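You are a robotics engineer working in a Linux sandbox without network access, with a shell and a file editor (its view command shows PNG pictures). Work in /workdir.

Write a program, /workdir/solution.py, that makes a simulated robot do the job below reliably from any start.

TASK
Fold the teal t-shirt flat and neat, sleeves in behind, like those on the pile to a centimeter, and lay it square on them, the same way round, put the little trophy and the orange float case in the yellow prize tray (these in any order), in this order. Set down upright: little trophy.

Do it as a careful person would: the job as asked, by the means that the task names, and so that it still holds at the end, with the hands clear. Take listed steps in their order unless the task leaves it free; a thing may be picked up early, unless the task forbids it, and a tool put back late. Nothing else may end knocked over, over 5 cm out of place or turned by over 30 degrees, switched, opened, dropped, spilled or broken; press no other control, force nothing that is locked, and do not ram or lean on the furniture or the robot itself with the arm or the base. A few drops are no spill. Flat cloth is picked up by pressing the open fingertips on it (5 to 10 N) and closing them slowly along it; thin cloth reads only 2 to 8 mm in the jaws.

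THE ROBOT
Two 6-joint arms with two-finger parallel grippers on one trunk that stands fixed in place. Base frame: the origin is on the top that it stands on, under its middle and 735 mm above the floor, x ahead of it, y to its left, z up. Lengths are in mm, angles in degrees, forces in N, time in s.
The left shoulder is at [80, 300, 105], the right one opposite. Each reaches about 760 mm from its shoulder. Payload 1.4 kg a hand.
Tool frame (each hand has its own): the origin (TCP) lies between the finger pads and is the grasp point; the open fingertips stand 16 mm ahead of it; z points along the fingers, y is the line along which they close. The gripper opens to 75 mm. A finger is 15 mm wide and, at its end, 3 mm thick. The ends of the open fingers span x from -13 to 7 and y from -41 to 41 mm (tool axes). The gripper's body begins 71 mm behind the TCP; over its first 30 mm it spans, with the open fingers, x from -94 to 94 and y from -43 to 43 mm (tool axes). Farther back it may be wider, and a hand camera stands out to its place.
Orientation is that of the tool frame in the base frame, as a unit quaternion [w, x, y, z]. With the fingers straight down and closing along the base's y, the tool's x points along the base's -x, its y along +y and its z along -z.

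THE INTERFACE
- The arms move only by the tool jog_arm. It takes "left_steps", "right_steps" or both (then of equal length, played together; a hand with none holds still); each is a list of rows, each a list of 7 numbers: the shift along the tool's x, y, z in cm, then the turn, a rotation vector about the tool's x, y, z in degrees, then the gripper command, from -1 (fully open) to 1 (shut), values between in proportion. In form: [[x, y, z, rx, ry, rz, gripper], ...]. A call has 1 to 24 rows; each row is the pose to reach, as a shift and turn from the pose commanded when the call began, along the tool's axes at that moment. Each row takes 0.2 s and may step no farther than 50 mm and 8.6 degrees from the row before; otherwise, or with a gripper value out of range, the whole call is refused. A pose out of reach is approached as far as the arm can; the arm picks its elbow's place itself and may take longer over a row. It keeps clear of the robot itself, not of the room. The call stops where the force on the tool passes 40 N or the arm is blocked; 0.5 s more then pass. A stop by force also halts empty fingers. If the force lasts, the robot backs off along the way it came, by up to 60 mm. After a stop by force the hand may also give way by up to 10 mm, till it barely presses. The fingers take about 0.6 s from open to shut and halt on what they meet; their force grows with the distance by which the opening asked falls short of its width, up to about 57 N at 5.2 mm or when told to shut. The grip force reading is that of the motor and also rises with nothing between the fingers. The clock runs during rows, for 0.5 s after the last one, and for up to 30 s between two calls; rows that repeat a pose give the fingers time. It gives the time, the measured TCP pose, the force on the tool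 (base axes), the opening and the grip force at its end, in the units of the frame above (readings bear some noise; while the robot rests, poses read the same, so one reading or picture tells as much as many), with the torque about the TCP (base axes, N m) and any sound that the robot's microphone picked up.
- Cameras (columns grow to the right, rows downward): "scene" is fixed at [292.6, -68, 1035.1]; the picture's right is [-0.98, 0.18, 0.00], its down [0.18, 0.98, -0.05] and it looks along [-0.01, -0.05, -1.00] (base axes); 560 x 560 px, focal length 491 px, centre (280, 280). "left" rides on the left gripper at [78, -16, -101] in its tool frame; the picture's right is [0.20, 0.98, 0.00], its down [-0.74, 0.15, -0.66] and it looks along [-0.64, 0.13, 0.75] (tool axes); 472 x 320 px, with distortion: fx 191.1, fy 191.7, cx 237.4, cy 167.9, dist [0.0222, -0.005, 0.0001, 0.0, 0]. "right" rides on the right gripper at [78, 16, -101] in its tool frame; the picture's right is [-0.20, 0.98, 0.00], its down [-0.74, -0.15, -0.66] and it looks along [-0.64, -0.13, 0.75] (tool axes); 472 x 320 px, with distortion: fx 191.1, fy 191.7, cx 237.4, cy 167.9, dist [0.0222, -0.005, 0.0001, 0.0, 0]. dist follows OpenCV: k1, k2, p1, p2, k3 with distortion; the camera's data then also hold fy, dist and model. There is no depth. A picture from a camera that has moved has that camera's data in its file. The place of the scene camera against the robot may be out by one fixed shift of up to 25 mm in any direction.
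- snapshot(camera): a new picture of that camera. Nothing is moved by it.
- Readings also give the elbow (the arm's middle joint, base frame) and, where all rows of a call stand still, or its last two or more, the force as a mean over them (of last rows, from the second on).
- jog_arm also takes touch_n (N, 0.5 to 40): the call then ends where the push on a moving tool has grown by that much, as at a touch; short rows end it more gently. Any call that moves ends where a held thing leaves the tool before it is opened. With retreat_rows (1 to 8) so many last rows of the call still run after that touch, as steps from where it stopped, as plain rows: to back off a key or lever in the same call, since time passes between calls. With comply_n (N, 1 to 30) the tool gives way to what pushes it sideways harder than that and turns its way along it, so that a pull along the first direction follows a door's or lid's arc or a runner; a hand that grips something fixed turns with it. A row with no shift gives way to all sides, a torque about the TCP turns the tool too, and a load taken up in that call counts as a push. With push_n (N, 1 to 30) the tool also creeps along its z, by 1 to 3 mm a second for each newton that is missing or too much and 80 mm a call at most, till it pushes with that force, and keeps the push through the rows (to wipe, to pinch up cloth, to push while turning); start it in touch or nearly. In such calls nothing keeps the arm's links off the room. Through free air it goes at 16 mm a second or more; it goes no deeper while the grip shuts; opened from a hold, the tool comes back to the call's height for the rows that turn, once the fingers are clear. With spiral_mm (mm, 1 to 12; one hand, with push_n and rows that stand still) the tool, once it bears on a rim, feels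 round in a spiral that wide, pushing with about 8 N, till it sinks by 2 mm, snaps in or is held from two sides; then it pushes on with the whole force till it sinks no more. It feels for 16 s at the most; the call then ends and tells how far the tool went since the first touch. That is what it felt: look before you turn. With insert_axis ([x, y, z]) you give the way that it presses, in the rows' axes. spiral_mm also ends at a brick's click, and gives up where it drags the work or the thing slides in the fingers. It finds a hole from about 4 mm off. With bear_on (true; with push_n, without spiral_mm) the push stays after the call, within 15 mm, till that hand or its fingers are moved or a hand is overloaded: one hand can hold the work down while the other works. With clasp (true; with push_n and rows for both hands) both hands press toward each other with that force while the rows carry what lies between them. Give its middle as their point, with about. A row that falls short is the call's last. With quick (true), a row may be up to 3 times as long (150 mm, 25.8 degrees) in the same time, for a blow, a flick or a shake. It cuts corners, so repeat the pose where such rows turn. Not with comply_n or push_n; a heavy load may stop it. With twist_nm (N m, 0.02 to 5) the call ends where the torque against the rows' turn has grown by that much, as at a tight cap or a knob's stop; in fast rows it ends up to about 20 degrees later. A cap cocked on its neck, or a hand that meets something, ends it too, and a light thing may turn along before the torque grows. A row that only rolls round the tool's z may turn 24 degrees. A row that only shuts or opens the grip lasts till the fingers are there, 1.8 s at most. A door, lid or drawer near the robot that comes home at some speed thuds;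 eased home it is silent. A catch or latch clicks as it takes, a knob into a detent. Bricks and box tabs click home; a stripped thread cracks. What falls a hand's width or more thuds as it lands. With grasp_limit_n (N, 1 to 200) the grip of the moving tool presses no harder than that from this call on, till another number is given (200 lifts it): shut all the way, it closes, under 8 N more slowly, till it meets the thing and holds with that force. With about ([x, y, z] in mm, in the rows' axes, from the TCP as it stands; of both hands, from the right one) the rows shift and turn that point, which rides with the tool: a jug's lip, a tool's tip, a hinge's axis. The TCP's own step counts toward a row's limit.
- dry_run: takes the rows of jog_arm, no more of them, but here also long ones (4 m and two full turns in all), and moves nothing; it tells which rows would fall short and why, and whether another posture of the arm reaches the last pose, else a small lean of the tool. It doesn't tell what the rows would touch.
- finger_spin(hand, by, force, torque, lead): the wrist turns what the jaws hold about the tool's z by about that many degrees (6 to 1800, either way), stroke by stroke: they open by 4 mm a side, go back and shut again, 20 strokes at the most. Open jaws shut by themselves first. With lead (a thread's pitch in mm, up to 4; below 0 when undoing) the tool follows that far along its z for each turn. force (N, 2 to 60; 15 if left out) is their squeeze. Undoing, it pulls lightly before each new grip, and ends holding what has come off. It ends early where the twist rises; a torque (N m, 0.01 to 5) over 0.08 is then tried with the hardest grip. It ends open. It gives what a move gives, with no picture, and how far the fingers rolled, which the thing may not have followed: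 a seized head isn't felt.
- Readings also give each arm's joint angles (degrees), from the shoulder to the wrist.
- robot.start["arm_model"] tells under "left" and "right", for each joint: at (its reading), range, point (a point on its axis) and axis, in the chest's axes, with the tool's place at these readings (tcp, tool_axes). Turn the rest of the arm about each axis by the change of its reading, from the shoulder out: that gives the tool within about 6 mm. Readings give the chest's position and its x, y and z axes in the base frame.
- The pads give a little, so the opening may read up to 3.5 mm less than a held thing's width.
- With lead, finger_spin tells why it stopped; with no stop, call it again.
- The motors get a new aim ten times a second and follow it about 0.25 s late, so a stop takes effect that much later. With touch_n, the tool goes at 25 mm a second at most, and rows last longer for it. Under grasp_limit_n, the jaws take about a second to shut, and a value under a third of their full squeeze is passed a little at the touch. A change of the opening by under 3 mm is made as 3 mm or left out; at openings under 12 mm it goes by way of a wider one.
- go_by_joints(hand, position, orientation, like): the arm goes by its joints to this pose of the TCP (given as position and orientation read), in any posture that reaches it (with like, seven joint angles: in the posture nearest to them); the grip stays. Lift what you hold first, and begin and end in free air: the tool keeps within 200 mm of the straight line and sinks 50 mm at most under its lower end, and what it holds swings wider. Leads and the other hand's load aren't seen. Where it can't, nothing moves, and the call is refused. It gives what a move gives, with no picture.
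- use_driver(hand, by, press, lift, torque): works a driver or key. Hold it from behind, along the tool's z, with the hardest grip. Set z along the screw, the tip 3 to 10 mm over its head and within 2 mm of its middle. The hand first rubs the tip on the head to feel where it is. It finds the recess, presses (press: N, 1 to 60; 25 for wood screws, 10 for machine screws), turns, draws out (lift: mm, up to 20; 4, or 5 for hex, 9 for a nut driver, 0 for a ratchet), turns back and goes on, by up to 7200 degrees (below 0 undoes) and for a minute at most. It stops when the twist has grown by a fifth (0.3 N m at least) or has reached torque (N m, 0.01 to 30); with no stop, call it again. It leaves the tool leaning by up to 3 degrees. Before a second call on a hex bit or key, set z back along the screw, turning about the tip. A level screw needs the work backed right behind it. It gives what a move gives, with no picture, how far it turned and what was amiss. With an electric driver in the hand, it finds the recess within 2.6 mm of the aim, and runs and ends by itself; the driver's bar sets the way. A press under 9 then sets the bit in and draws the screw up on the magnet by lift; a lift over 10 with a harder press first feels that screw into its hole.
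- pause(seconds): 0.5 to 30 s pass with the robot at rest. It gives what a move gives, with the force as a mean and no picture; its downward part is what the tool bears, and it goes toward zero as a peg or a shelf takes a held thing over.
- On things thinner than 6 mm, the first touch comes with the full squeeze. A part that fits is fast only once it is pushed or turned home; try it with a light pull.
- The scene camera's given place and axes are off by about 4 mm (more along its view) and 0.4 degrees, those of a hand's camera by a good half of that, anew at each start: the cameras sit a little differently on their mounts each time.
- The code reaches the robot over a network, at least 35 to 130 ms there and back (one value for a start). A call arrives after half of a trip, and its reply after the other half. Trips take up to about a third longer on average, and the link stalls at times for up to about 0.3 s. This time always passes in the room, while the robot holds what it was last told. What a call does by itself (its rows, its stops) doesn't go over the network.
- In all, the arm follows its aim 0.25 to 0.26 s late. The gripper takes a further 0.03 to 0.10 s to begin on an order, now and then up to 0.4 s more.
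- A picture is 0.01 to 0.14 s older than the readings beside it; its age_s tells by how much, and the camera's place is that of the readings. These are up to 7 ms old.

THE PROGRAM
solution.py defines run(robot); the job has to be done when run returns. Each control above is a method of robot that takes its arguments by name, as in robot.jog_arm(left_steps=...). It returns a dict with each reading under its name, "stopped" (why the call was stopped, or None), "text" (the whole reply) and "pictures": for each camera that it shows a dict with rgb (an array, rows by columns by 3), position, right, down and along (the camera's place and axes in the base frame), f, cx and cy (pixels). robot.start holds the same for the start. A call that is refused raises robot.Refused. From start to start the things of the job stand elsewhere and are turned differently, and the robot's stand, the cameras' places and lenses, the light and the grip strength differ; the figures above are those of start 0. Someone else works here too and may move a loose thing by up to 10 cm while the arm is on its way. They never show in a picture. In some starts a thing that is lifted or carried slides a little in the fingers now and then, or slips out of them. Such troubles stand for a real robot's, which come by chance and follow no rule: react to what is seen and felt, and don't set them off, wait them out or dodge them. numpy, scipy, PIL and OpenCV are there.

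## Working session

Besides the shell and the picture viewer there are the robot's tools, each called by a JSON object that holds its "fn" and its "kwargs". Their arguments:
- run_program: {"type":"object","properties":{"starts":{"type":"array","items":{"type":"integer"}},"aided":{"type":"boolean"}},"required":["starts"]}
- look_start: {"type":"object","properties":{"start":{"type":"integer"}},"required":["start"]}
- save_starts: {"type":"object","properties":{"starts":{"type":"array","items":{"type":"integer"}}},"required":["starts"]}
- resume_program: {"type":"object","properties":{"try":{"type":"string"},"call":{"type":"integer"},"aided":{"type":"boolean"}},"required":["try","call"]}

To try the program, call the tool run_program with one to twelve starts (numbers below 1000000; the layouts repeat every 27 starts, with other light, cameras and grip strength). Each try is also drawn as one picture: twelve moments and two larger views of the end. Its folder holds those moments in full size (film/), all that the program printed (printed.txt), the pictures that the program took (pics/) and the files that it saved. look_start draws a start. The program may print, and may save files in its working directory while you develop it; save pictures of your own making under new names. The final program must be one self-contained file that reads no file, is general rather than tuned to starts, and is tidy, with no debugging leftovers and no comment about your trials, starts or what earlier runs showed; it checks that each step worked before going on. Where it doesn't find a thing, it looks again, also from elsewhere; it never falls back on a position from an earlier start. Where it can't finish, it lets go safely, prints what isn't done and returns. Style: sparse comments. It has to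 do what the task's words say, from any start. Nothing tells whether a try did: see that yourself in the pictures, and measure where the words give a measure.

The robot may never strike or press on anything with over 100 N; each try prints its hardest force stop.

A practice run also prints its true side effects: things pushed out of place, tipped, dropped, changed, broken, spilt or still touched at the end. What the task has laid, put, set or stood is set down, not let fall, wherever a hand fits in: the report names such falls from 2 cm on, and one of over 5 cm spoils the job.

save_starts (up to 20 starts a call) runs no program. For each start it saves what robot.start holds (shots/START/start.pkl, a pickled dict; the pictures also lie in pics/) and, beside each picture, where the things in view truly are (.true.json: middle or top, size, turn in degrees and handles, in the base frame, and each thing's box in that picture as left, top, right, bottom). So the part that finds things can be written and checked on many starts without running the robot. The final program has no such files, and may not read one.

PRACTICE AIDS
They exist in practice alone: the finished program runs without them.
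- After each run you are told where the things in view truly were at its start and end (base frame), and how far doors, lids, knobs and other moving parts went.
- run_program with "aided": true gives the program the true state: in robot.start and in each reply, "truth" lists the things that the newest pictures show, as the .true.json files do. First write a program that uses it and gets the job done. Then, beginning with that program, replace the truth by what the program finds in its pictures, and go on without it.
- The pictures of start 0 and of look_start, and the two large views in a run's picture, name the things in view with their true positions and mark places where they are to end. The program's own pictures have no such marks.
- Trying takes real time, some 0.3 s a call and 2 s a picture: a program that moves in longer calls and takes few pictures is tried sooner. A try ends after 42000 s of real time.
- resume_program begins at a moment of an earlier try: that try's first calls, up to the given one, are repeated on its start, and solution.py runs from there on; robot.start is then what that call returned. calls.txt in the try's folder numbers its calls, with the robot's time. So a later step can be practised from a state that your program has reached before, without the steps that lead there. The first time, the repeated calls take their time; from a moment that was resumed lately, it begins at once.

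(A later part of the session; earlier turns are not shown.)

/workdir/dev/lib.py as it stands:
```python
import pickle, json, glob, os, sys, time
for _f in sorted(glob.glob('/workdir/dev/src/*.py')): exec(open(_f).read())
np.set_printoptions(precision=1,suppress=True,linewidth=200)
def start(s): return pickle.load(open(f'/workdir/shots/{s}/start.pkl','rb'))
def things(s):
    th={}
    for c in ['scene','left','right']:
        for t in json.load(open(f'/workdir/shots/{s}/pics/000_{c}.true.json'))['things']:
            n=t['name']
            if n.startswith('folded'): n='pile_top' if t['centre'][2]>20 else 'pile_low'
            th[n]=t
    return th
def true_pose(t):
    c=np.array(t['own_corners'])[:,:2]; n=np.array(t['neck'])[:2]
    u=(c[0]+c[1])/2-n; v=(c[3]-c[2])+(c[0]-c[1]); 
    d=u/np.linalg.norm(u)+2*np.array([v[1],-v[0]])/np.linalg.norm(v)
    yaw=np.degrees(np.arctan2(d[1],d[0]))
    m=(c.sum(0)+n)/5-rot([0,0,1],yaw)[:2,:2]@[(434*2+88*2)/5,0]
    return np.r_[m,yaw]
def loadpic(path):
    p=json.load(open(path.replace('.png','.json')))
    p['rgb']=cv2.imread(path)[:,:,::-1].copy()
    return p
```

```bash
cd /workdir; cat dev/src/e_fold.py
```

```text
EDGE, NORMAL = edge_points(OUTLINE, 6)
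SLEEVE_TIP, HEM_CORNER = HALF[8], HALF[11]
HALF_STRIP, FOLD_Z = 91.5, (5, 8)
P = dict(apex=(95, 48), endz=(22, 24), lines=((100, 88), (103, 84)), short=12, end=474, top=66, lean=35, bias=0, along=-8, near=6, lag=11,  #D
         cuff=(36, 17, 22), upright=False, bite=36, wide=48, path='steep', aim=(-8, 0, -2), corner=(58, 68, 30, 4))  #D

# Where the open fingers come down, their axes and opening, their way while closing, and the way farther into the cloth.
Pinch = namedtuple('Pinch', 'xy R gap shift deeper')


def hover(bot, aims):
    """Brings the fingertips exactly over their places on the cloth."""
    for arm, aim in aims.items():
        if np.linalg.norm(arm.aim.tip - aim.tip) > 60:
            bot.travel(arm, aim.tip + 65 * Z, aim.R)
    for height in (34, 22, 17):
        bot.move({arm: [aim.shifted(height * Z)] for arm, aim in aims.items()})
        if bot.trim(aims) < 2 and height < 30:
            break


def touch_down(bot, aims):
    hover(bot, aims)
    bot.move({arm: [aim.shifted(6 * Z), aim.but(press=2.5)] for arm, aim in aims.items()})
    for arm in aims:
        arm.aim = arm.aim.but(tip=with_z(arm.aim.tip, bot.where(arm)[0][2]))


def rise(bot, arms, height=55):
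    bot.move({arm: [arm.aim.shifted(z * Z, press=0) for z in (2, 18, height)] for arm in arms})


def slide(bot, pose, goal, spots, z):
    """Presses lightly on the cloth at each arm's spot and slides it to the goal."""
    aims, ways = {}, {}
    for arm, uv in spots.items():
        for farther in range(0, 100, 10):
            a, b = (with_z(placed(at, np.add(uv, [farther, 0])), z) for at in (pose, goal))
            far = max((a, b), key=arm.distance)
            aims[arm] = Aim(a, upright(arm, far + 20 * Z, roll=-0.6 * bearing(far[:2] - arm.base) * (uv[0] < 150)), 30, 0)
            if not any(arm.cramped(tip, aims[arm].R) for tip in (a, b)):
                break
        ways[arm] = (b - a) * (1 + 7 / (np.linalg.norm(b - a) + 3))
    touch_down(bot, aims)
    bot.move({arm: [arm.aim.but(press=3.5), arm.aim.shifted(way, press=3.5)] for arm, way in ways.items()}, step=20)
    rise(bot, spots)
    bot.park(*spots)


def shut(bot, ways):
    """Closes the fingers on cloth; a layer that springs out of them ends the call early, and the rest follows."""
    try:
        bot.move(ways)
    except Slip:
        bot.move({arm: way[-2:] for arm, way in ways.items()})


def shut_along(bot, shifts, press):
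    k = int(max(arm.aim.gap for arm in shifts) / 7)
    shut(bot, {arm: [arm.aim.shifted(with_z(shift, 0) * i / k, gap=arm.aim.gap * (1 - i / k), press=press) for i in [*range(k + 1), k]]
               for arm, shift in shifts.items()})


def pinch(bot, pinches, z=0.0, least=0.9):
    """Pinches up the cloth with each hand, and tells where its two fingertips came down."""
    touched, left = {}, pinches
    for attempt in range(4):
        touch_down(bot, {arm: Aim(with_z(p.xy + 5 * attempt * p.deeper, z), p.R, p.gap, 0) for arm, p in left.items()})
        for arm, p in left.items():
            tip, R = bot.where(arm)
            touched[arm] = tip[:2] + np.outer([1, -1], R[:2, 1]) * p.gap / 2
        shut_along(bot, {arm: p.shift for arm, p in left.items()}, 6 + attempt)
        log('gaps', [bot.opening(a) for a in left])  #D
        left = {arm: p for arm, p in left.items() if bot.opening(arm) < least}
        if not left:
            return touched
        for arm in left: peek(bot, arm, 'miss')  #D
        bot.move({arm: [arm.aim.shifted(3 * Z, gap=p.gap, press=0), arm.aim.shifted(25 * Z, gap=p.gap, press=0)] for arm, p in left.items()})
    raise Trouble('the cloth could not be pinched up')


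def check_held(bot, arms):
    if any(bot.opening(arm) < 0.4 for arm in arms):
        raise Slip('the cloth slipped out of the fingers')


def let_go(bot, ways, gap):
    """Opens the hands and draws them out along their ways, which strokes the pinched cloth flat."""
    bot.move({arm: [arm.aim.shifted(with_z(way * share, z), gap=gap) for share, z in ((0, 1), (0, 2), (1, 7), (1, 25), (1, 60))]
              for arm, way in ways.items()}, step=30)
    views = [bot.look(arm) for arm in ways]
    bot.park(*ways)
    return views


class Shirt:
    """The t-shirt on the table: its pose, and those of its edges that lie still."""

    def __init__(self, pose):
        self.pose, self.points, self.normals = pose, EDGE, NORMAL
        self.half = {1: None, -1: None}

    def track(self, view, guess=None, least=0.25):
        guess = self.pose if guess is None else guess
        self.pose, share = fit_pose([view], guess, self.points, self.normals, 3)
        log('track', self.pose, round(share, 2))  #D
        if FAKE: self.pose, share = np.array(guess, float), 1  #D
        if share < least:
            raise Trouble('the t-shirt does not lie as it should')

    def follow(self, view):
        """Like track, but the arms may hide the cloth for the moment."""
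        pose, share = fit_pose([view], self.pose, self.points, self.normals, 3)
        log('track', pose, round(share, 2))  #D
        if share > 0.12 and not FAKE:
            self.pose = pose

    def lift_side(self, side):
        keep = self.points[:, 1] * side < 60
        self.points, self.normals = self.points[keep], self.normals[keep]

    def add_fold(self, views, side):
        us = np.arange(20.0, 426, 6)
        vs = side_line(views, self.pose, us, side * (HALF_STRIP + 4), FOLD_Z, 30)
        if FAKE: vs = us * 0 + side * 92  #D
        seen = np.isfinite(vs)
        log('fold', side, vs[::6])  #D
        if seen.mean() < 0.5:
            raise Trouble('a side did not fold in')
        self.points = np.vstack([self.points, np.c_[us, vs][seen]])
        self.normals = np.vstack([self.normals, np.tile([0, side], (seen.sum(), 1))])
        self.half[side] = side * np.interp(np.arange(437), us[seen], vs[seen])


def folding_place(bot, shirt, side, things):
    """Where both hands reach a side of the t-shirt best, with the cloth clear of all else, and what that costs."""
    arm, other = bot.arms[::side]
    edge = shirt.points[::2]
    best = np.inf, None
    for x in range(60, 140, 5):
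        for y in range(-100, 101, 5):
            goal = np.array([x, y, 0.0])
            gap = clearance(placed(goal, edge), things)
            cost = (0.5 * max(0, other.distance(placed(goal, [424, 154 * side])) - 595) + 0.03 * np.linalg.norm(goal[:2] - shirt.pose[:2])
                    + max(0, 145 - arm.distance(placed(goal, SLEEVE_TIP * [1, side]))) + 2.5 * max(0, 14 - gap) + 0.05 * abs(y))
            if cost < best[0]:
                best = cost, goal
    return best


def excess_width(view, shirt, side, expected):
    """How much too far out the new fold lies, near the sleeve and near the hem."""
    us = np.arange(60, 390, 6)
    wanted = HALF_STRIP if shirt.half[-side] is None else np.clip(2 * HALF_STRIP - shirt.half[-side][us], HALF_STRIP - 7, HALF_STRIP + 7)
    over = side * side_line([view], shirt.pose, us, side * (HALF_STRIP + 8), FOLD_Z, 30) - wanted - expected
    seen = np.abs(np.nan_to_num(over, nan=99)) < 20
    share = ramp(us[seen], 110, 330)
    A = np.vstack([np.c_[1 - share, share] / 6, [[0.2, 0], [0, 0.2], [0.2, -0.2]]])
    log('over', over[::5] + expected)  #D
    return expected + np.linalg.lstsq(A, np.r_[over[seen] / 6, 0, 0, 0], rcond=None)[0]


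def fold_side(bot, shirt, side):
    """Lays one side with its sleeve over the back: the near hand takes the sleeve, the far one the hem."""
    arm, other = hands = bot.arms[::side]
    second = shirt.half[-side] is not None

    def spot(u, v):
        return placed(shirt.pose, [u, v * side])

    def way(deg):
        return unit(shirt.pose[2] + deg * side)

    sleeve, hem = spot(*SLEEVE_TIP) - 9 * way(103), spot(*(HEM_CORNER - [14.5, 6]))
    touched = pinch(bot, {arm: Pinch(sleeve, upright(arm, with_z(sleeve, 20), closing=bearing(way(103))), 28, -14 * way(103), -way(103)),
                          other: Pinch(hem, leaning(other, with_z(hem, 10), bearing(way(105)), 38), 28, -14 * way(105), -way(45))})
    grips = np.array([min(side * local(shirt.pose, touched[hand])[:, 1]) for hand in hands])
    starts = [hand.aim.but(press=0) for hand in hands]
    begins = [local(shirt.pose, start.tip) * [1, side] for start in starts]
    ends = 2 * np.array(P['lines'][second]) - grips + P['short']
    if second:
        ends += 2 * np.clip([HALF_STRIP - shirt.half[-side][a:b].mean() for a, b in ((40, 180), (260, 400))], -7, 7)
    log('grips', grips, 'ends', ends)  #D
    shirt.lift_side(side)

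    def at(k, t):
        """The hands rise and sink about as far as they advance, so that the cloth isn't pulled along the table."""
        (u, v), start = begins[k], starts[k]
        share = max(0, t - 0.18) / 0.82 if k else t
        gone, left = (v - ends[k]) * share, (v - ends[k]) * (1 - share)
        tip = with_z(spot(u, v - gone), min(start.tip[2] + 3 + 8 * min(1, 6 * t) + gone, P['apex'][k], P['endz'][k] + 0.9 * (left + P['short'])))
        return Aim(tip, start.R if k else tilted(arm, tip, rot(Z, -26 * side * t) @ start.R, 30 * min(1, t / 0.75)), 0, 0)

    for part in (range(6), range(6, 11), range(11, 15), range(15, 17)):
        bot.move({hand: [at(k, t / 16) for t in part] for k, hand in enumerate(hands)}, step=45)
        check_held(bot, hands)
        view = bot.scene()
        shirt.follow(view)
    for expected in (P['short'] / 2, 0):
        pulls = np.clip(1.8 * excess_width(view, shirt, side, expected), 0, 26 if expected else 12)
        log('pulls', pulls)  #D
        if pulls.max() < 3 and not expected:
            break
        bot.move({hand: [hand.aim.but(tip=with_z(hand.aim.tip[:2] - pull * way(90), z))] for hand, pull, z in zip(hands, pulls, P['endz'])})
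        check_held(bot, hands)
        view = bot.scene()
        shirt.follow(view)
    keep(view, 'S_held'); peek(bot, other, 'held'); log('held', np.array([local(shirt.pose, bot.where(h)[0])[1] * side for h in hands]))  #D

    def release(hand, z, length):
        low = hand.aim.but(tip=with_z(hand.aim.tip, z))
        return [low] + [low.shifted(with_z(-share * length * way(90), up), gap=18) for share, up in ((0, 0), (0, 0), (0.5, 0), (1, 2), (1, 20), (1, 60))]

    if P['upright']:
        bot.move({other: release(other, 15, 12)})
        views = [bot.look(other)]
        bot.park(other)
        tip = with_z(arm.aim.tip, P['cuff'][1 + second])
        R = next((R for R in (tilted(arm, tip, arm.aim.R, -deg) for deg in range(48, 0, -4)) if arm.reaches(tip, R)), arm.aim.R)
        log('upright', np.degrees(np.arccos(-R[2, 2])))  #D
        bot.move({arm: [Aim(tip, R, 0, 0)]})
        bot.move({arm: release(arm, P['cuff'][1 + second], P['cuff'][0])})
        keep(bot.look(arm), arm.name[0] + '_cuff')  #D
        bot.park(arm)
    else:
        bot.move({arm: release(arm, P['cuff'][1 + second], P['cuff'][0]), other: release(other, 15, 12)})
        views = [bot.look(other)]
        keep(bot.look(arm), arm.name[0] + '_cuff')  #D
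        bot.park(*hands)
    view = bot.scene()
    show(bot, 'flap', view); keep(views[0], other.name[0] + '_flap')  #D
    shirt.track(view)
    shirt.add_fold([view, views[0]], side)
    return view


def fold_in_half(bot, shirt, view):
    """Draws the shoulders low over the strip to its hem, so that the sleeves end inside and the front on top."""
    yaw, pinches, corners = shirt.pose[2], {}, {}
    for arm in bot.arms:
        vs = np.arange(8.0, 76, 3)
        off = end_line([view], shirt.pose, -2, vs * arm.side, -1, 3, 30) - np.interp(vs, HALF[:6, 1], HALF[:6, 0])
        vs = arm.side * side_line([view], shirt.pose, np.arange(20.0, 50, 3), HALF_STRIP * arm.side, FOLD_Z, 30)
        if FAKE: off, vs = np.zeros(9), np.full(9, 91)  #D
        if min(np.isfinite(off).sum(), np.isfinite(vs).sum()) < 3:
            raise Trouble('a shoulder of the t-shirt was not seen')
        corners[arm] = np.array([9 + np.nanmedian(off), arm.side * np.nanmedian(vs)])
        out = unit(yaw + 132 * arm.side)
        pinches[arm] = Pinch(placed(shirt.pose, corners[arm]) - 10 * out, tool_axes(yaw - 138 * arm.side, P['lean']), 38, -19 * out, -out)
    touched = pinch(bot, pinches, z=3, least=1.0)
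    grips = {arm: max(local(shirt.pose, tips), key=lambda uv: uv[0]) for arm, tips in touched.items()}
    starts = {arm: local(shirt.pose, arm.aim.tip) for arm in grips}
    shoulders = np.mean([*corners.values()], 0)
    us = np.arange(240, 390)
    middle = np.polyval(np.polyfit(us, (shirt.half[1] - shirt.half[-1])[us] / 2, 1), 400)
    log('corners', *corners.values(), 'grips', *grips.values(), 'middle', middle)  #D

    def at(arm, share, z):
        u, v = starts[arm]
        u += (P['end'] + 2 * (shoulders[0] - 9) - grips[arm][0] - u) * share
        v += 7 * arm.side * min(1, 4 * share) + (middle + P['bias'] - shoulders[1]) * share
        return Aim(with_z(placed(shirt.pose, [u, v]), z), tool_axes(yaw - (138 - 96 * share) * arm.side, P['lean']), 0, 0)

    top = P['top']
    bot.move({arm: [at(arm, *point) for point in ((0, 12), (0.05, 30), (0.22, top - 15), (0.46, top - 5), (0.7, top), (0.89, top))] for arm in grips})
    check_held(bot, grips)
    bot.trim(grips)
    bot.move({arm: [at(arm, *point) for point in ((0.95, top - 10), (0.99, 40), (1, 20))] for arm in grips})
    show(bot, 'halfheld'); state('halfheld', shirt.pose)  #D
    let_go(bot, {arm: 22 * unit(yaw + 48 * arm.side) for arm in grips}, 22)
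    show(bot, 'half'); state('half', shirt.pose)  #D
    return np.r_[placed(shirt.pose, [361 + shoulders[0] - 9, middle]), yaw + 180]


def fold(bot, pose, things):
    """Folds the t-shirt on the table, and tells about where the packet lies."""
    shirt = Shirt(pose)
    first = min((1, -1), key=lambda side: folding_place(bot, shirt, side, things)[0])
    for side in (first, -first):
        cost, goal = folding_place(bot, shirt, side, things)
        log('goal', goal, cost)  #D
        arm, other = bot.arms[::side]
        spots = {arm: (50, 125 * side), other: (50, -125 * side)} if side == first else {other: (70, -60 * side), arm: (330, -60 * side)}
        if np.linalg.norm(goal[:2] - shirt.pose[:2]) > 6:
            slide(bot, shirt.pose, goal, spots, 0 if side == first else 4)
            shirt.track(bot.scene(), goal)
        view = fold_side(bot, shirt, side)
    return fold_in_half(bot, shirt, view)
```

```bash
cd /workdir; cat dev/src/f_stack.py dev/src/g_main.py
```

```text
PACKET_Z = 6, 14


def shove(bot, arm, pose, goal, z=7.0, force=4.0):
    """Presses the open fingers on the packet's middle and slides and turns it to the goal."""
    a, b = with_z(pose, z), with_z(goal, z)
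    angle, length = wrapped(goal[2] - pose[2]), np.linalg.norm(b - a)
    # The packet lags behind the hand, in its turn less so while it also slides.
    angle += np.clip(2 * angle, -6, 6) * (1 - 0.8 * min(1, length / 80)) + 0.06 * angle
    b = b + (b - a) * 9 / (length + 4)
    first, last = (bearing(p[:2] - arm.base) for p in (a, b))
    R = rot(Z, (first + last - angle) / 2) @ FINGERS_DOWN
    R = within_reach(arm, max((a, b), key=arm.distance) + 12 * Z, R)
    bot.travel(arm, a + 90 * Z, R)
    bot.move({arm: [Aim(a + 45 * Z, R, 70, 0)]})
    bot.trim([arm])
    bot.move({arm: [Aim(a + 10 * Z, R, 70, 0), Aim(a, R, 70, force - 1)]}, step=15)
    level = bot.where(arm)[0][2]
    log('shove', arm.name, pose, goal, 'level', level, 'tilt', np.degrees(np.arccos(-R[2, 2])))  #D
    count = int(max(abs(angle) / 7.5, np.linalg.norm(b - a) / 22)) + 1
    bot.move({arm: [Aim(with_z(a + (b - a) * t, level), rot(Z, angle * t) @ R, 70, force) for t in np.linspace(0, 1, count + 1)]})
    rise(bot, [arm], 80)
    bot.park(arm)


def packet_on_table(bot, guess, closely=True):
    """The packet's pose and size, and the pictures of it."""
    views = [bot.scene()]
    keep(views[0], 'S_packet')  #D
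    if FAKE: return np.array(guess), np.array([224, 186]), packet_views(bot, guess, 25)  #D
    score, pose = spot_packet(views, guess, 10, 160, 30)
    log('spot', pose, score)  #D
    if score < 0.85 or closely:
        views += packet_views(bot, pose if score > 0.85 else guess, 25)
        score, pose = spot_packet(views, guess, 10, 160, 30)
    if score < 0.5:
        raise Trouble('the folded t-shirt was not found')
    pose, size = measure_packet(views, pose, PACKET_Z)
    log('packet', pose, size, score); state('packet', pose)  #D
    return pose, size, views


def move_packet(bot, pose, goal, closely=False):
    shove(bot, min(bot.arms, key=lambda arm: max(arm.distance(pose), arm.distance(goal))), pose, goal)
    return packet_on_table(bot, goal, closely)


def beside(pile):
    return np.r_[placed(pile, [0, -272]), pile[2]]


def turn_round(bot, pose, pile, things):
    """Slides the packet to a free place and turns it about the same way round as the pile."""
    spots = np.stack(np.meshgrid(np.arange(220, 380, 10.0), np.arange(-80, 160, 10.0)), -1).reshape(-1, 2)
    room = min(spots, key=lambda xy: 10 * max(0, 170 - clearance(xy, things)) + 0.2 * np.linalg.norm(xy - beside(pile)[:2])
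               + max(0, min(arm.distance(xy) for arm in bot.arms) - 360))
    pose = move_packet(bot, pose, np.r_[room, pose[2]])[0]
    for _ in range(4):
        pose = move_packet(bot, pose, np.r_[room, pile[2]])[0]
        if abs(wrapped(pile[2] - pose[2])) < 20:
            return pose
    raise Trouble('the folded t-shirt could not be turned round')


def bring_beside(bot, pose, pile):
    """Slides the packet square to the pile's right."""
    for _ in range(4):
        pose, size, views = move_packet(bot, pose, beside(pile), True)
        angle, off = abs(wrapped(pile[2] - pose[2])), np.abs(local(beside(pile), pose))
        if angle < 2.5 and off[0] < 7 and off[1] < 15:
            break
    if angle > 10 or off.max() > 30:
        raise Trouble('the folded t-shirt could not be brought to the pile')
    return pose, size, views


def edge_axes(yaw, lean):
    """Closing across the packet, with the fingers leaning toward its middle."""
    return rot(Z, yaw - 90) @ rot(Y, -lean) @ rot(Z, 90) @ FINGERS_DOWN


def take_edge(bot, arm, inner, yaw, wide):
    """Pinches the packet's left edge whole: one fingertip presses at `inner`, the other closes along the table."""
    def at(gap, z, press=0):
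        R = within_reach(arm, with_z(inner, 10), edge_axes(yaw, min(35, np.degrees(np.arcsin(7 / max(gap, 10))))))
        half = R[:, 1] * np.sign(R[:2, 1] @ unit(yaw + 90)) * max(gap, 8) / 2
        return Aim(with_z(inner + half[:2], z + abs(half[2])), R, gap, press)

    bot.travel(arm, *at(wide, 90)[:2])
    for z in (55, 40):
        bot.move({arm: [at(wide, z)]})
        bot.trim([arm])
    bot.move({arm: [at(wide, 10), at(wide, 0, 3)]}, step=15)
    z = min(0, bot.where(arm)[0][2] - at(wide, 0).tip[2])
    shut(bot, {arm: [at(gap, z, 6) for gap in (*range(wide, 26, -6), 25, 21, 17, 13.5, 10, 5, 0, 0)]})
    log('edge gap', bot.opening(arm), 'z', z, bot.where(arm)[0] - with_z(inner, 0))  #D


def draw_onto_pile(bot, pose, views, pile):
    """Takes the packet by its left edge, lifts that edge over the pile and draws the rest after it."""
    arm, along = bot.left, P['along']
    edge = side_line(views, pose, np.arange(-28.0, 13, 4), 94, PACKET_Z)
    if FAKE: edge = np.full(9, 94)  #D
    if np.isfinite(edge).sum() < 3:
        raise Trouble('the left edge of the folded t-shirt was not seen')
    for deeper in (0, 3, 6):
        take_edge(bot, arm, placed(pose, [along, np.nanmedian(edge) - P['bite'] - deeper]), pose[2], P['wide'] + deeper)
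        if bot.opening(arm) > 2.5:
            break
        bot.move({arm: [arm.aim.shifted(z * Z, gap=44, press=0) for z in (3, 4, 70)]})
    else:
        raise Trouble('the folded t-shirt could not be gripped')
    peek(bot, arm, 'edge'); corners_log(bot, 'edge', pile)  #D
    first, last = (local(frame, bot.where(arm)[0])[1] for frame in (pile, pose))
    last += P['aim'][1]
    parts = dict(steep=(((first, 30), (first + 10, 100), (first + 50, 150), (-50, 155)), ((last - 60, 150),), ((last - 26, 112), (last - 10, 75), (last, 56))),
                 gradual=(((first, 30), (first + 10, 100), (first + 50, 150), (-60, 152)), ((-25, 125), (5, 95), (last - 35, 72)), ((last - 12, 60), (last, 56))),
                 late=(((first, 30), (first + 10, 100), (first + 50, 150), (-50, 155)), ((-10, 145), (last - 45, 100), (last - 30, 70)), ((last - 12, 60), (last, 56))))[P['path']]
    for part in parts:
        bot.move({arm: [Aim(with_z(placed(pile, [along + P['aim'][0], v]), z), edge_axes(pile[2], 30), 0, 0) for v, z in part]}, step=25)
        check_held(bot, [arm])
        bot.trim([arm])
        peek(bot, arm, 'over')  #D
    log('CORN hand', local(pile, bot.where(arm)[0]), last)  #D
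    let_go(bot, {arm: 25 * unit(pile[2] + 90)}, 24)
    corners_log(bot, 'laid', pile)  #D


def stroke(bot, xy, way, yaw):
    """Presses lightly on the t-shirt that lies on the pile, and draws its cloth along by about `way`."""
    arm = bot.left
    a = with_z(xy, 48)
    b = a + with_z(way * (1 + P['lag'] / np.linalg.norm(way)), 0)
    R = leaning(arm, max((a, b), key=arm.distance) + 12 * Z, yaw + 90)
    bot.travel(arm, a + 80 * Z, R)
    bot.move({arm: [Aim(a + 45 * Z, R, 24, 0)]})
    bot.trim([arm])
    bot.move({arm: [Aim(a + 10 * Z, R, 24, 0), Aim(a, R, 24, 2)]}, step=15)
    level = bot.where(arm)[0][2]
    bot.move({arm: [Aim(with_z(p, level), R, 24, 3) for p in (a, b)]}, step=10)
    log('CORN stroke', local(true_pile(), xy), placed(np.r_[0, 0, -yaw], way), 'hand', placed(np.r_[0, 0, -yaw], (bot.where(arm)[0] - a)[:2]), round(level))  #D
    rise(bot, [arm], 60)


def print_pose(bot, pose, z):
    """The pose of the print on a folded t-shirt whose top is that high; None if it isn't seen."""
    for higher, looks in ((8, PRINT_LOOKS), (30, EDGE_LOOKS + PRINT_LOOKS)):
        seen = find_print(packet_views(bot, pose, z + higher, looks), np.r_[placed(pose, [38, 0]), pose[2]], z)
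        if FAKE: return np.r_[placed(pose, [42, 0]) + (z > 30) * 7, pose[2]]  #D
        if seen is not None:
            return seen
    return None


def square_up(bot, pile, middle):
    """Strokes the t-shirt on the pile flat and into its place; `middle` is its pose in the frame of its print."""
    spots = np.array([(u, v) for u in (-62, 66) for v in (-56, 56)], float)
    for attempt in range(8):
        seen = print_pose(bot, pile, 64)
        if seen is None:
            raise Trouble('its print was not seen on the pile')
        pose = np.r_[placed(seen, middle[:2]), seen[2] + middle[2]]
        ways = placed(pile, spots) - placed(pose, spots)
        miss = np.linalg.norm(ways, axis=1)
        log('on pile', local(pile, pose), round(wrapped(pose[2] - pile[2]), 1), miss); corners_log(bot, 'onpile', pile)  #D
        if attempt == 0:
            # The corner at the fold hangs in while it is carried.
            stroke(bot, placed(pose, P['corner'][:2]), placed(np.r_[0, 0, pile[2]], P['corner'][2:]), pile[2])
        elif attempt == 7 or miss.max() < P['near']:
            return miss.max()
        else:
            outward = (ways * (placed(pose, spots) - pose[:2])).sum(1) / np.linalg.norm(spots, axis=1)
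            k = np.argmax(0.6 * outward + miss)
            stroke(bot, placed(pose, spots[k]), 0.85 * ways[k], pile[2])


def stack(bot, pose, pile, things):
    pose = turn_round(bot, pose, pile, things)
    pile = fit_pile(bot, pile)
    if pile is None:
        raise Trouble('the pile of t-shirts is not where it was')
    pose, size, views = bring_beside(bot, pose, pile)
    seen = print_pose(bot, pose, 20)
    if seen is None:
        raise Trouble('the front of the folded t-shirt does not show on top')
    log('fish in packet', local(pose, seen), wrapped(seen[2] - pose[2])); corners_log(bot, 'before', pile)  #D
    draw_onto_pile(bot, pose, views, pile)
    miss = square_up(bot, pile, np.r_[local(seen, pose), pose[2] - seen[2]])
    packet_views(bot, pile, 70)  #D
    if miss > 10:
        raise Trouble(f'it lies {miss:.0f} mm off the pile')
    if np.nanmax(np.abs(size - PILE_SIZE[:2])) > 14:
        raise Trouble(f'it is folded to {size[0]:.0f} by {size[1]:.0f} mm, unlike those on the pile')


CARRY_Z = 40.0


def hand_points(tip, R, gap):
    """Points along the edges of both fingers, and under the camera."""
    edges = np.linspace(FINGER[:4] * [0.8, 0.6, 1] - [0, 0, 3], FINGER[4:], 8).reshape(-1, 3) + [0, gap / 2, 0]
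    camera = [(x, y, -82) for x in (55, 75, 95) for y in (-30, 0, 30)]
    return (np.vstack([edges, edges * [1, -1, 1], camera]) - TIP) @ R.T + tip


def way_around(a, b, obstacle, room=70):
    """The places from a to b, by a detour where the straight line comes too near the obstacle."""
    def nearest(places):
        line = np.vstack([np.linspace(p, q, 30) for p, q in zip([a] + places, places)])
        return np.linalg.norm(line - obstacle, axis=1).min()

    ways = [[b]] + [[obstacle + r * unit(deg), b] for r in (85, 110, 140) for deg in range(0, 360, 20)]
    room = min(room, *(np.linalg.norm(p - obstacle) - 2 for p in (a, b)))
    return min(ways, key=lambda way: 20 * max(0, room - nearest(way)) + np.linalg.norm(np.diff([a] + way, axis=0), axis=1).sum())


def choose_grasp(arm, name, pose, others):
    """The axes and the width for gripping a small thing low down, leaning as little as may be."""
    tip, options = with_z(pose, 2), []
    outward = bearing(tip[:2] - arm.base)
    for quarter in range(4):
        heading, width = pose[2] + 90 * quarter, SIZES[name][1 - quarter % 2]
        for lean in range(0, 51, 3) if abs(wrapped(heading - outward)) < 100 else []:
            R = tool_axes(heading, lean)
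            if arm.reaches(tip + (CARRY_Z + 6) * Z, R) and not arm.cramped(tip, R):
                room = clearance(hand_points(tip, R, width + 24), others)
                options.append((lean + 0.4 * width + 0.1 * abs(wrapped(heading - outward)) + 5 * max(0, 10 - room), R, width))
                break
    if not options:
        raise Trouble(f'the {name} is out of reach')
    return min(options, key=lambda option: option[0])[1:]


def look_closely(bot, arm, name, near, floor=0.0):
    view = bot.look(arm)
    pose, fit = locate([view], name, near, 110, floor)
    keep(view, 'r_close_' + name.split()[-1]); log('close', name, pose, round(fit, 2), 'true', truth_of(name))  #D
    if FAKE: return np.array(near)  #D
    if fit < LEAST_FIT[name]:
        raise Trouble(f'the {name} is not where it was')
    return pose


def pick(bot, arm, name, pose, others):
    """Grips a small thing low down and lifts it; tells where the fingers were and how wide it is."""
    for _ in range(5):
        R, width = choose_grasp(arm, name, pose, others)
        gap = min(75, width + 30)
        if np.linalg.norm(arm.aim.tip[:2] - pose[:2]) > 1 and arm.aim.tip[2] < 80:
            bot.move({arm: [arm.aim.but(tip=with_z(arm.aim.tip, 85))]})
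        bot.travel(arm, with_z(pose, 85), R)
        bot.move({arm: [arm.aim.but(gap=gap)] * 2})
        seen = look_closely(bot, arm, name, pose)
        moved, pose = np.linalg.norm(seen[:2] - pose[:2]), seen
        if moved > 15:
            continue
        R, width = choose_grasp(arm, name, pose, others)
        gap = min(75, width + 30)
        for z in (64, 36):
            bot.move({arm: [Aim(with_z(pose, z), R, gap, 0)]})
            bot.trim([arm])
        seen = look_closely(bot, arm, name, pose)
        moved, pose = np.linalg.norm(seen[:2] - pose[:2]), seen
        if moved < 8:
            break
    else:
        raise Trouble(f'the {name} did not stay in its place')
    bot.move({arm: [Aim(with_z(pose, 18), R, gap, 0)]})
    bot.trim([arm])
    bot.move({arm: [Aim(with_z(pose, 5), R, gap, 0), Aim(with_z(pose, 2), R, gap, 1.5)]})
    grip = Aim(with_z(pose, bot.where(arm)[0][2] + 1), R, gap, 0)
    bot.move({arm: [grip]})
    for _ in range(4):
        before = bot.opening(arm)
        bot.move({arm: [grip.but(gap=0)] * 4}, grasp_limit_n=20)
        if before - bot.opening(arm) < 1:
            break
    grip = grip.but(tip=with_z(pose, bot.where(arm)[0][2]), gap=0)
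    log('grip', name, grip.tip, 'gap', bot.opening(arm), 'tilt', np.degrees(np.arccos(-R[2, 2])))  #D
    if FAKE: bot.read[arm.name + '_finger_gap'] = width  #D
    if not width - 4.5 < bot.opening(arm) < width + 3:
        raise Trouble(f'the {name} was not gripped squarely')
    bot.move({arm: [grip.shifted(10 * Z), grip.shifted(CARRY_Z * Z)]}, step=15)
    return grip, width


def carry_way(arm, goal, avoid):
    """The aims that take a held thing level to the goal, done turning before the hand comes near its own foot."""
    start = arm.aim
    corners = [start.tip[:2]] + ([goal.tip[:2]] if avoid is None else way_around(start.tip[:2], goal.tip[:2], avoid[:2]))
    line = np.vstack([np.linspace(a, b, int(np.linalg.norm(b - a) / 22) + 2)[1:] for a, b in zip(corners, corners[1:])])
    turned = next((k for k, xy in enumerate(line, 1) if k > 1 and arm.distance(xy) < 260), len(line))
    turned = max(1, min(turned, len(line) - 2))
    return [start.toward(goal, min(1, k / turned)).but(tip=with_z(xy, goal.tip[2])) for k, xy in enumerate(line, 1)]


def slots(arm, name, grip, width, tray, others):
    """The places in the tray for a held thing, with the hand's axes there, the roomiest first."""
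    inside = np.array(SIZES[TRAY][:2]) / 2 - 4
    length = sum(SIZES[name][:2]) - width
    body = np.array([(a * length, b * width, 5) for a in np.linspace(-0.5, 0.5, 7) for b in np.linspace(-0.5, 0.5, 7)])
    shape = np.vstack([body @ rot(Z, bearing(grip.R[:2, 1]) + 90).T, hand_points(grip.tip[2] * Z, grip.R, width + 10)]) + TRAY_FLOOR * Z
    first = all(clearance(pose[None, :2], [(tray, SIZES[TRAY])]) > 0 for pose, _ in others)
    options = []
    for angle in tray[2] - bearing(grip.R[:2, 1]) + np.arange(0, 360, 15):
        for slot in with_z(placed(tray, [(u, v) for u in (-18, 0, 18) for v in range(-36, 37, 6)]), 0):
            points = shape @ rot(Z, angle).T + slot
            room = min((inside - np.abs(local(tray, points[points[:, 2] < 31]))).min(), clearance(points, others))
            off = abs(wrapped(bearing(grip.R[:2, 1]) + angle - 90 - bearing(slot[:2] - arm.base)))
            along = local(tray, points[:len(body)])[:, 1]
            spare = max(along.min(), -along.max())
            if room > 2 and off < 118:
                merit = min(room, 9) + 0.2 * spare + 0.01 * arm.distance(slot) * (name == TROPHY) if first else min(room, 14)
                options.append((0.02 * off - merit, slot, rot(Z, angle) @ grip.R))
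    return [option[1:] for option in sorted(options, key=lambda option: option[0])]


def choose_slot(bot, arm, options, grip, avoid):
    """The first of the places that the arm can get to; None if this grip allows none."""
    for slot, R in options[:120]:
        if not arm.cramped(slot, R) and all(arm.reaches(slot + z * Z, R) for z in (5, CARRY_Z + 6)):
            goal = Aim(slot + (grip.tip[2] + CARRY_Z) * Z, R, 0, 0)
            inward = with_z(arm.base - slot[:2], 0) / arm.distance(slot)
            if bot.can_follow(arm, carry_way(arm, goal, avoid) + [goal.shifted(8 * inward - CARRY_Z * Z)]):
                return slot, R
    return None


def nearer_place(arm, grip, others):
    """A free place on the table from which a thing can be gripped upright, and the hand's axes there."""
    places = [np.array([x, y, 0.0]) for x in range(340, 481, 20) for y in range(-380, -100, 20)]
    for place in sorted(places, key=lambda p: 3 * max(0, 90 - clearance(p[None, :2], others)) + abs(arm.distance(p) - 400)):
        R = rot(Z, bearing(place[:2] - arm.base) - bearing(grip.tip[:2] - arm.base)) @ grip.R
        if all(arm.reaches(place + z * Z, R) for z in (2, CARRY_Z + 6)):
            return place, R
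    return with_z(grip.tip, 0), grip.R


def set_down(bot, arm, goal, level, width):
    """Lowers the held thing till it stands, with the fingertips at about that level, and leaves it."""
    def at(z, press=0):
        return goal.but(tip=with_z(goal.tip, z), press=press)

    for z in (goal.tip[2] - 4, level + 12):
        bot.trim([arm])
        bot.move({arm: [at(z)]})
    bot.move({arm: [at(level + 3), at(level - 1, 2)]}, step=6)
    rest = at(bot.where(arm)[0][2] + 1)
    log('set', bot.where(arm)[0] - at(level).tip, bot.opening(arm))  #D
    bot.move({arm: [rest, rest.but(gap=width + 8), rest.but(gap=width + 8)]})
    bot.move({arm: [rest.shifted(z * Z, gap=width + wider) for z, wider in ((6, 10), (14, 16), (40, 16), (85, 16))]}, step=25)
    peek(bot, arm, 'set')  #D
    bot.park(arm)


def put_in_tray(bot, name, found):
    arm, tray = bot.right, found[TRAY]
    others = {other: (found[other], SIZES[other]) for other in found if other not in (name, TRAY)}
    avoid = found.get(TROPHY) if name == CASE else None
    grip, width = pick(bot, arm, name, found[name], [*others.values(), (tray, SIZES[TRAY])])
    for _ in range(4):
        slot = choose_slot(bot, arm, slots(arm, name, grip, width, tray, others.values()), grip, avoid)
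        place, R = slot or nearer_place(arm, grip, [*others.values(), (tray, SIZES[TRAY])])
        goal = Aim(with_z(place, grip.tip[2] + CARRY_Z), R, 0, 0)
        bot.move({arm: carry_way(arm, goal, avoid)})
        if FAKE: bot.read[arm.name + '_finger_gap'] = width  #D
        if abs(bot.opening(arm) - width) > 6:
            raise Trouble(f'the {name} slipped out of the fingers')
        if slot is None:
            break
        seen, fit = locate([bot.look(arm), bot.scene()], TRAY, tray, 110)
        peek(bot, arm, 'tray'); log('tray', seen, fit, 'true', truth_of(TRAY), 'slot', local(truth_of(TRAY), place))  #D
        if fit < LEAST_FIT[TRAY] or np.linalg.norm(seen[:2] - tray[:2]) < 8:
            break
        seen[2] = tray[2] + wrapped(seen[2] - tray[2], 180)
        for other, (pose, size) in others.items():
            if clearance(pose[None, :2], [(tray, SIZES[TRAY])]) < 0:
                others[other] = np.r_[placed(seen, local(tray, pose)), pose[2] + seen[2] - tray[2]], size
        tray = seen
    set_down(bot, arm, goal, grip.tip[2] + TRAY_FLOOR * (slot is not None), width)


def fill_tray(bot):
    for attempt in range(8):
        found, inside = survey(bot, attempt > 0)
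        if FAKE: inside = [TROPHY, CASE][:attempt]  #D
        left = [name for name in (TROPHY, CASE) if name not in inside]
        ready = [name for name in left if name in found and TRAY in found]
        if attempt == 7 or not ready:
            break
        try:
            put_in_tray(bot, min(ready, key=lambda name: bot.right.distance(found[name])), found)
        except Trouble as trouble:
            log('trouble', trouble)  #D
            withdraw(bot, 60)
    if left:
        raise Trouble('not seen standing in the tray: ' + ', '.join(left))


def withdraw(bot, gap):
    """Sets down what the hands hold, opens them and takes them away."""
    for arm in bot.arms:
        bot.adopt(arm, arm.aim.gap)
        if arm.aim.gap == 0 and bot.opening(arm) > 0.8:
            with suppress(Trouble, bot.robot.Refused):
                bot.move({arm: [arm.aim.but(tip=with_z(arm.aim.tip, min(arm.aim.tip[2], 5)))]}, touch_n=5)
    for arm in bot.arms:
        for _ in range(2):
            with suppress(Trouble, bot.robot.Refused):
                bot.adopt(arm, arm.aim.gap)
                if arm.aim.tip[2] < 190:
                    wide = max(min(gap, bot.opening(arm) + 25), bot.opening(arm))
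                    bot.move({arm: [arm.aim.shifted(z * Z, gap=wide) for z in (1, 2, 3, max(10, 95 - arm.aim.tip[2]))]})
                bot.park(arm)
                break


def do_shirt(bot):
    pose = calibrate(bot)
    save_cal(bot)  #D
    pile = find_pile(bot, pose)
    pole = [(np.array([0, 0, deg]), (92, 38, 999)) for deg in range(0, 180, 45)]
    things = [(at, SIZES[name]) for name, at in survey(bot)[0].items()] + pole + [(pile, PILE_SIZE + [6, 16, 0])]
    stack(bot, fold(bot, pose, things), pile, things)


def run(robot):
    P.update(**eval(variant(robot)))  #D
    bot = Bot(robot)
    for job, step in (('the t-shirt', do_shirt), ('the prize tray', fill_tray)):
        try:
            step(bot)
        except (Trouble, robot.Refused, ArithmeticError, LookupError, ValueError, cv2.error) as trouble:
            log('FAILED', __import__('traceback').format_exc())  #D
            print(f'Not done, {job}: {trouble}')
            withdraw(bot, 30)
```

```bash
cd /workdir; cat dev/dbg.py dev/e24.py; cat dev/fake.py; ls dev; ls runs | tail -30
```

```text
import json, os, pickle, time
np.set_printoptions(precision=1, suppress=True, linewidth=200)
T0 = time.time()
LAST = {}


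def log(*a):
    with open('log.txt', 'a') as f:
        print(f'[{time.time() - T0:.0f}]', *a, file=f)


_check = Bot.check
def check(self, arms):
    for arm in arms:
        tip, R = self.where(arm)
        log(f" t={self.read['t']:.1f} {arm.name[0]} aim={arm.aim[0]} d={tip - arm.aim[0]} dr={turn_vector(R @ arm.aim.R.T)} F={np.array(self.read[arm.name + '_ft_force'])} gap={self.opening(arm)} gf={self.read[arm.name + '_gripper_force']}", self.read['stopped'] or '')
        with open('joints.txt', 'a') as f:
            print(json.dumps([arm.name, arm.asked[2].tolist(), self.joints(arm).tolist(), self.read[arm.name + '_ft_force'], tip.tolist(), arm.aim[0].tolist(), self.read[arm.name + '_moment']]), file=f)
    if self.read['stopped'] or 'reach' in self.read['text'] or 'short' in self.read['text']:
        log([l for l in self.read['text'].split('\n') if 'reach' in l or 'stop' in l or 'short' in l])
    _check(self, arms)
Bot.check = check


def snapshot(self, camera):
    r = self.robot.snapshot(camera=camera)
    LAST['truth'] = r.get('truth', [])
    for t in LAST['truth']:
        if 'centre' in t: LAST.setdefault('all', {})[t['name'] + str(t['name'].startswith('folded') and t['centre'][2] > 20)] = t
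    return View(r['pictures'][camera])
Bot.snapshot = snapshot


def keep(view, tag):
    LAST['k'] = LAST.get('k', 0) + 1
    os.makedirs('v', exist_ok=True)
    name = f"v/{LAST['k']:02d}_{tag}"
    cv2.imwrite(name + '.png', view.rgb[:, :, ::-1])
    pickle.dump(dict(pos=view.pos, R=view.R, f=view.f, c=view.c, k=view.k, truth=LAST.get('truth'), all=LAST.get('all'), free=view.free > 0), open(name + '.pkl', 'wb'))
    log('pic', name)
    return view


def true_shirt():
    return [t for t in LAST['truth'] if t['name'] == 'teal t-shirt'][0]


def show(bot, tag, view=None):
    keep(view or bot.scene(), 'S_' + tag)
    try:
        t = true_shirt()
        log(tag, {k: t[k] for k in t if k not in ('name', 'box', 'corners')})
    except IndexError:
        pass


def peek(bot, arm, tag):
    keep(bot.look(arm), arm.name[0] + '_' + tag)


def true_frame(side):
    t = true_shirt()
    k = 0 if side > 0 else 1
    seen = np.array([t['neck'], t['own_corners'][k], t['own_corners'][3 - k]])[:, :2]
    model = np.array([(0, 0), (434, 166.5 * side), (88, 252 * side)])
    return least_squares(lambda x: (placed(x, model) - seen).ravel(), np.r_[seen[0], 0]).x


def variant(robot):
    return VAR.get(round(float(robot.start['pictures']['scene']['f']), 1), '{}')


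def save_cal(bot):
    pickle.dump((bot.scene_error, bot.left.errors, bot.right.errors), open('cal.pkl', 'wb'))
    log('cal', bot.scene_error, bot.left.errors, bot.right.errors)


FAKE = os.environ.get('FAKE')


def resume(robot, start, cal):
    first = robot.start
    robot.start = pickle.load(open(f'/workdir/shots/{start}/start.pkl', 'rb'))
    bot = Bot(robot)
    if not FAKE:
        bot.scene_error, bot.left.errors, bot.right.errors = pickle.load(open(f'/workdir/runs/{cal}/cal.pkl', 'rb'))
    bot.read = robot.pause(seconds=0.5)
    for arm in bot.arms:
        bot.adopt(arm, 30)
        bot.park(arm)
    return bot


def nth():
    """How many tries have been made since the build."""
    return 0 if FAKE else max(int(d[:3]) for d in os.listdir('/workdir/runs') if os.path.exists(f'/workdir/runs/{d}/printed.txt')) - BUILT - 1


def truth_of(name):
    t = [t for t in LAST.get('all', {}).values() if t['name'] == name]
    if not t: return np.full(3, np.nan)
    t = max(t, key=lambda t: t['centre'][2])
    return np.r_[t['centre'][:2], t.get('yaw', 0)]


def true_pile():
    return truth_of('folded teal t-shirt') - [0, 0, 90]


def state(tag, frame):
    a = LAST.get('all', {})
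    if 'teal t-shirtFalse' in a:
        t = a['teal t-shirtFalse']
        log('STATE', tag, 'centre', local(frame, t['centre']), 'neck', local(frame, t['neck']), 'top', t['top_z'], 'corners', local(frame, np.array(t['own_corners'])).ravel(),
            'pile', *[np.r_[local(frame, a[k]['centre']), a[k]['yaw'] - 90 - frame[2]] for k in ('folded teal t-shirtTrue', 'folded teal t-shirtFalse') if k in a])


def corners_log(bot, tag, pile, arm=None):
    keep(bot.scene(), 'S_' + tag)
    if FAKE: return
    if 'teal t-shirtFalse' not in LAST.get('all', {}): return
    t = LAST['all']['teal t-shirtFalse']
    c = np.array(t['corners']); l = local(pile, c); o = np.argsort(bearing_all(l - l.mean(0)))
    log('CORN', tag, *np.round(np.c_[l, c[:, 2]][o]).astype(int), 'neck', np.round(np.r_[local(pile, t['neck']), t['neck'][2]]), 'hem', np.round(np.c_[local(pile, np.array(t['own_corners'][:2])), np.array(t['own_corners'])[:2, 2]]).ravel(), 'top', t['top_z'], 'pile', local(pile, true_pile()), round(true_pile()[2] - pile[2]))


def bearing_all(l):
    return np.arctan2(l[:, 1], l[:, 0])




def side_looks(bot, pile):
    arm = bot.left
    for uv, heading in (((0, -150), 90), ((-165, -10), 0)):
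        with suppress(Trouble):
            tip = with_z(placed(pile, uv), 45)
            R = tool_axes(pile[2] + heading, 32)
            bot.travel(arm, tip + 70 * Z, R)
            bot.move({arm: [Aim(tip, R, 75, 0)]})
            peek(bot, arm, 'side')
            bot.move({arm: [Aim(tip + 70 * Z, R, 75, 0)]})
    bot.park(arm)


def transfer(bot, pile, pose, views, path, along=-8, bite=36, wide=48, aim=(-6, 8), step=25, quick=False, out=25):
    arm = bot.left
    edge = 94 if FAKE else np.nanmedian(side_line(views, pose, np.arange(-28.0, 13, 4), 94, PACKET_Z))
    take_edge(bot, arm, placed(pose, [along, edge - bite]), pose[2], wide)
    first, last = (local(frame, bot.where(arm)[0])[1] for frame in (pile, pose))
    last += aim[1]
    for k, part in enumerate(path(first, last)):
        bot.move({arm: [Aim(with_z(placed(pile, [along + aim[0], v]), z), edge_axes(pile[2], lean), 0, 0) for v, z, lean in part]}, step=step, **(dict(quick=True) if quick else {}))
        bot.trim([arm])
        peek(bot, arm, f'p{k}'); corners_log(bot, f'mid{k}', pile)
    log('CORN hand', local(pile, bot.where(arm)[0]), last)
    let_go(bot, {arm: out * unit(pile[2] + 90)}, 24)
    corners_log(bot, 'laid', pile)


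def run(robot):
    bot = resume(robot, 20, '045_start20')
    bot.scene()
    pile = true_pile()
    pose, size, views = packet_on_table(bot, np.array([496.6, 172.2, -2.6]), False)
    corners_log(bot, 'before', pile)
    V = [dict(path=lambda a, b: [[(a, 20, 15), (a + 15, 55, 0), (-125, 85, 0), (-30, 95, 0)], [(b - 35, 92, 0), (b - 15, 70, 10)], [(b, 56, 25)]], aim=(-4, 8)),
         dict(path=lambda a, b: [[(a, 25, 15), (a + 15, 75, 0), (-130, 112, -15), (-30, 122, -15)], [(b - 45, 115, -10), (b - 15, 72, 5)], [(b, 56, 25)]], aim=(-4, 8)),
         ][int(os.environ.get('V', nth()))]
    transfer(bot, pile, pose, views, **V)
    bot.move({bot.left: [bot.left.aim.but(gap=72)]})
    packet_views(bot, pile, 70)
    side_looks(bot, pile)
# runs solution.py against a kinematic stand-in (pictures are rendered teal outlines) to catch plain bugs
import sys,os; exec(open('/workdir/dev/lib.py').read())
os.environ['FAKE']='1'
_t=open('/workdir/dev/t8.py').read(); exec(_t[_t.index('def segs'):_t.index("if __name__")])
class Refused(Exception): pass
class Fake:
    Refused=Refused
    def __init__(s,n):
        s.start=start(n); s.th=things(n); s.pose=true_pose(s.th['teal t-shirt']); s.r=dict(s.start); s.arm={h:Arm(s.start,h) for h in('left','right')}
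        s.cmd={h:(np.array(s.r[h+'_position']),from_quat(s.r[h+'_orientation'])) for h in s.arm}; s.c0=dict(s.cmd); s.r['stopped']=None; s.r['text']=''; s.calls=0
    def set(s,h,p,R,g=None):
        s.cmd[h]=(p,R); p=p.copy(); p[2]=max(p[2],-R[2,2]*16)
        q,ok=s.arm[h].inverse(p,R,np.array(s.r[h+'_joint angles'])[Arm.JOINTS])
        if not ok: q,ok=s.arm[h].inverse(p,R)
        if not ok: print('FAKE: unreachable',h,p)
        a=np.zeros(7); a[Arm.JOINTS]=q; s.r=dict(s.r); s.r.update({h+'_position':p.tolist(),h+'_orientation':to_quat(R),h+'_joint angles':a.tolist()})
        if g is not None: s.r[h+'_finger_gap']=max(3.5,37.5*(1-g))
    def go_by_joints(s,hand,position,orientation,like=None):
        s.calls+=1; s.r['t']+=1.2; s.set(hand,np.array(position),from_quat(orientation)); return s.r
    def jog_arm(s,**kw):
        s.calls+=1
        for h in s.arm:
            rows=kw.get(h+'_steps')
            if not rows: continue
            assert 1<=len(rows)<=24; p0,R0=s.cmd[h]; pp,Rp=p0,R0; k=3 if kw.get('quick') else 1
            for r in rows:
                p,R=p0+R0@np.array(r[:3])*10,R0@turn(np.array(r[3:6]))
                if np.linalg.norm(p-pp)>50*k or np.linalg.norm(turn_vector(R@Rp.T))>8.6*k: raise Refused(f'step {np.linalg.norm(p-pp)} {np.linalg.norm(turn_vector(R@Rp.T))}')
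                pp,Rp=p,R; s.set(h,p,R,r[6])
            s.r['t']+=.2*len(rows)+.5
        s.clash(); return s.r
    def clash(s):
        q={h:np.array(s.r[h+'_joint angles'])[Arm.JOINTS] for h in s.arm}
        n=near(s.arm['left'],q['left'],s.arm['right'],q['right'],1)[0]
        if n[0]<112: print('FAKE near',s.calls,n,np.round(s.cmd['left'][0]),np.round(s.cmd['right'][0]))
    def dry_run(s,**kw): return dict(text='every row is in reach')
    def pause(s,seconds): return s.r
    def snapshot(s,camera):
        pic=dict(s.start['pictures'][camera])
        if camera!='scene':
            p0,R0=s.c0[camera]; p,R=np.array(s.r[camera+'_position']),from_quat(s.r[camera+'_orientation']); Q=R@R0.T
            pic['position']=p+Q@(np.array(pic['position'])-p0)
            for k in('right','down','along'): pic[k]=Q@np.array(pic[k])
            v=View(pic); h,w=v.light.shape; uv=np.stack(np.meshgrid(np.arange(w),np.arange(h)),-1)
            g=local(s.pose,v.ground(uv,2)).astype(np.float32)
            m=np.full((1200,1200,3),150,np.uint8); cv2.fillPoly(m,[np.round((OUTLINE+600)*16).astype(np.int32)],(50,130,135),cv2.LINE_AA,4)
            pic['rgb']=cv2.remap(m,g[...,0]+600,g[...,1]+600,cv2.INTER_LINEAR,borderMode=cv2.BORDER_REPLICATE)
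        return dict(pictures={camera:pic},truth=list(s.th.values()))
if __name__=='__main__':
    for n in sys.argv[1:]:
        os.makedirs('/tmp/fake',exist_ok=True); os.chdir('/tmp/fake'); os.system('rm -rf log.txt v')
        g={}; exec(open('/workdir/solution.py').read(),g); f=Fake(int(n)); g['run'](f)
        print(n,'calls',f.calls,'t',round(f.r['t'])); os.system("grep -v ' t=\\|pic \\|centre' log.txt | cut -c1-150")
base.py
build.py
cal0.py
co.py
d_find_old.txt
dbg.py
e1.py
e10.py
e11.py
e12.py
e13.py
e14.py
e15.py
e16.py
e17.py
e18.py
e19.py
e2.py
e20.py
e21.py
e22.py
e23.py
e24.py
e3.py
e4.py
e5.py
e6.py
e7.py
e8.py
e9.py
f.sh
fake.py
fin.sh
held.py
it.py
kin.py
lib.py
m0.png
m1.png
m2.png
mont.py
mot.py
o.png
o2.png
pk.py
pl.py
pnp.pkl
pv.py
sh.py
sl.py
src
sv.py
t1.py
t10.py
t2.py
t3.py
t4.py
t5.py
t6.py
t7.py
t8.py
t9.py
tmpl.py
tr.py
variants.txt
view.py
vis.py
vw.py
x.sh
y.sh
z.sh
zz.py
043_start1
043_start10
043_start11
043_start13
043_start17
043_start18
043_start19
043_start23
043_start3
043_start4
043_start5
043_start8
044_start17
045_start0
045_start12
045_start14
045_start15
045_start16
045_start20
045_start21
045_start22
045_start24
045_start6
045_start7
045_start9
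046_start20
047_start20
048_start20
049_start20
050_start20
```

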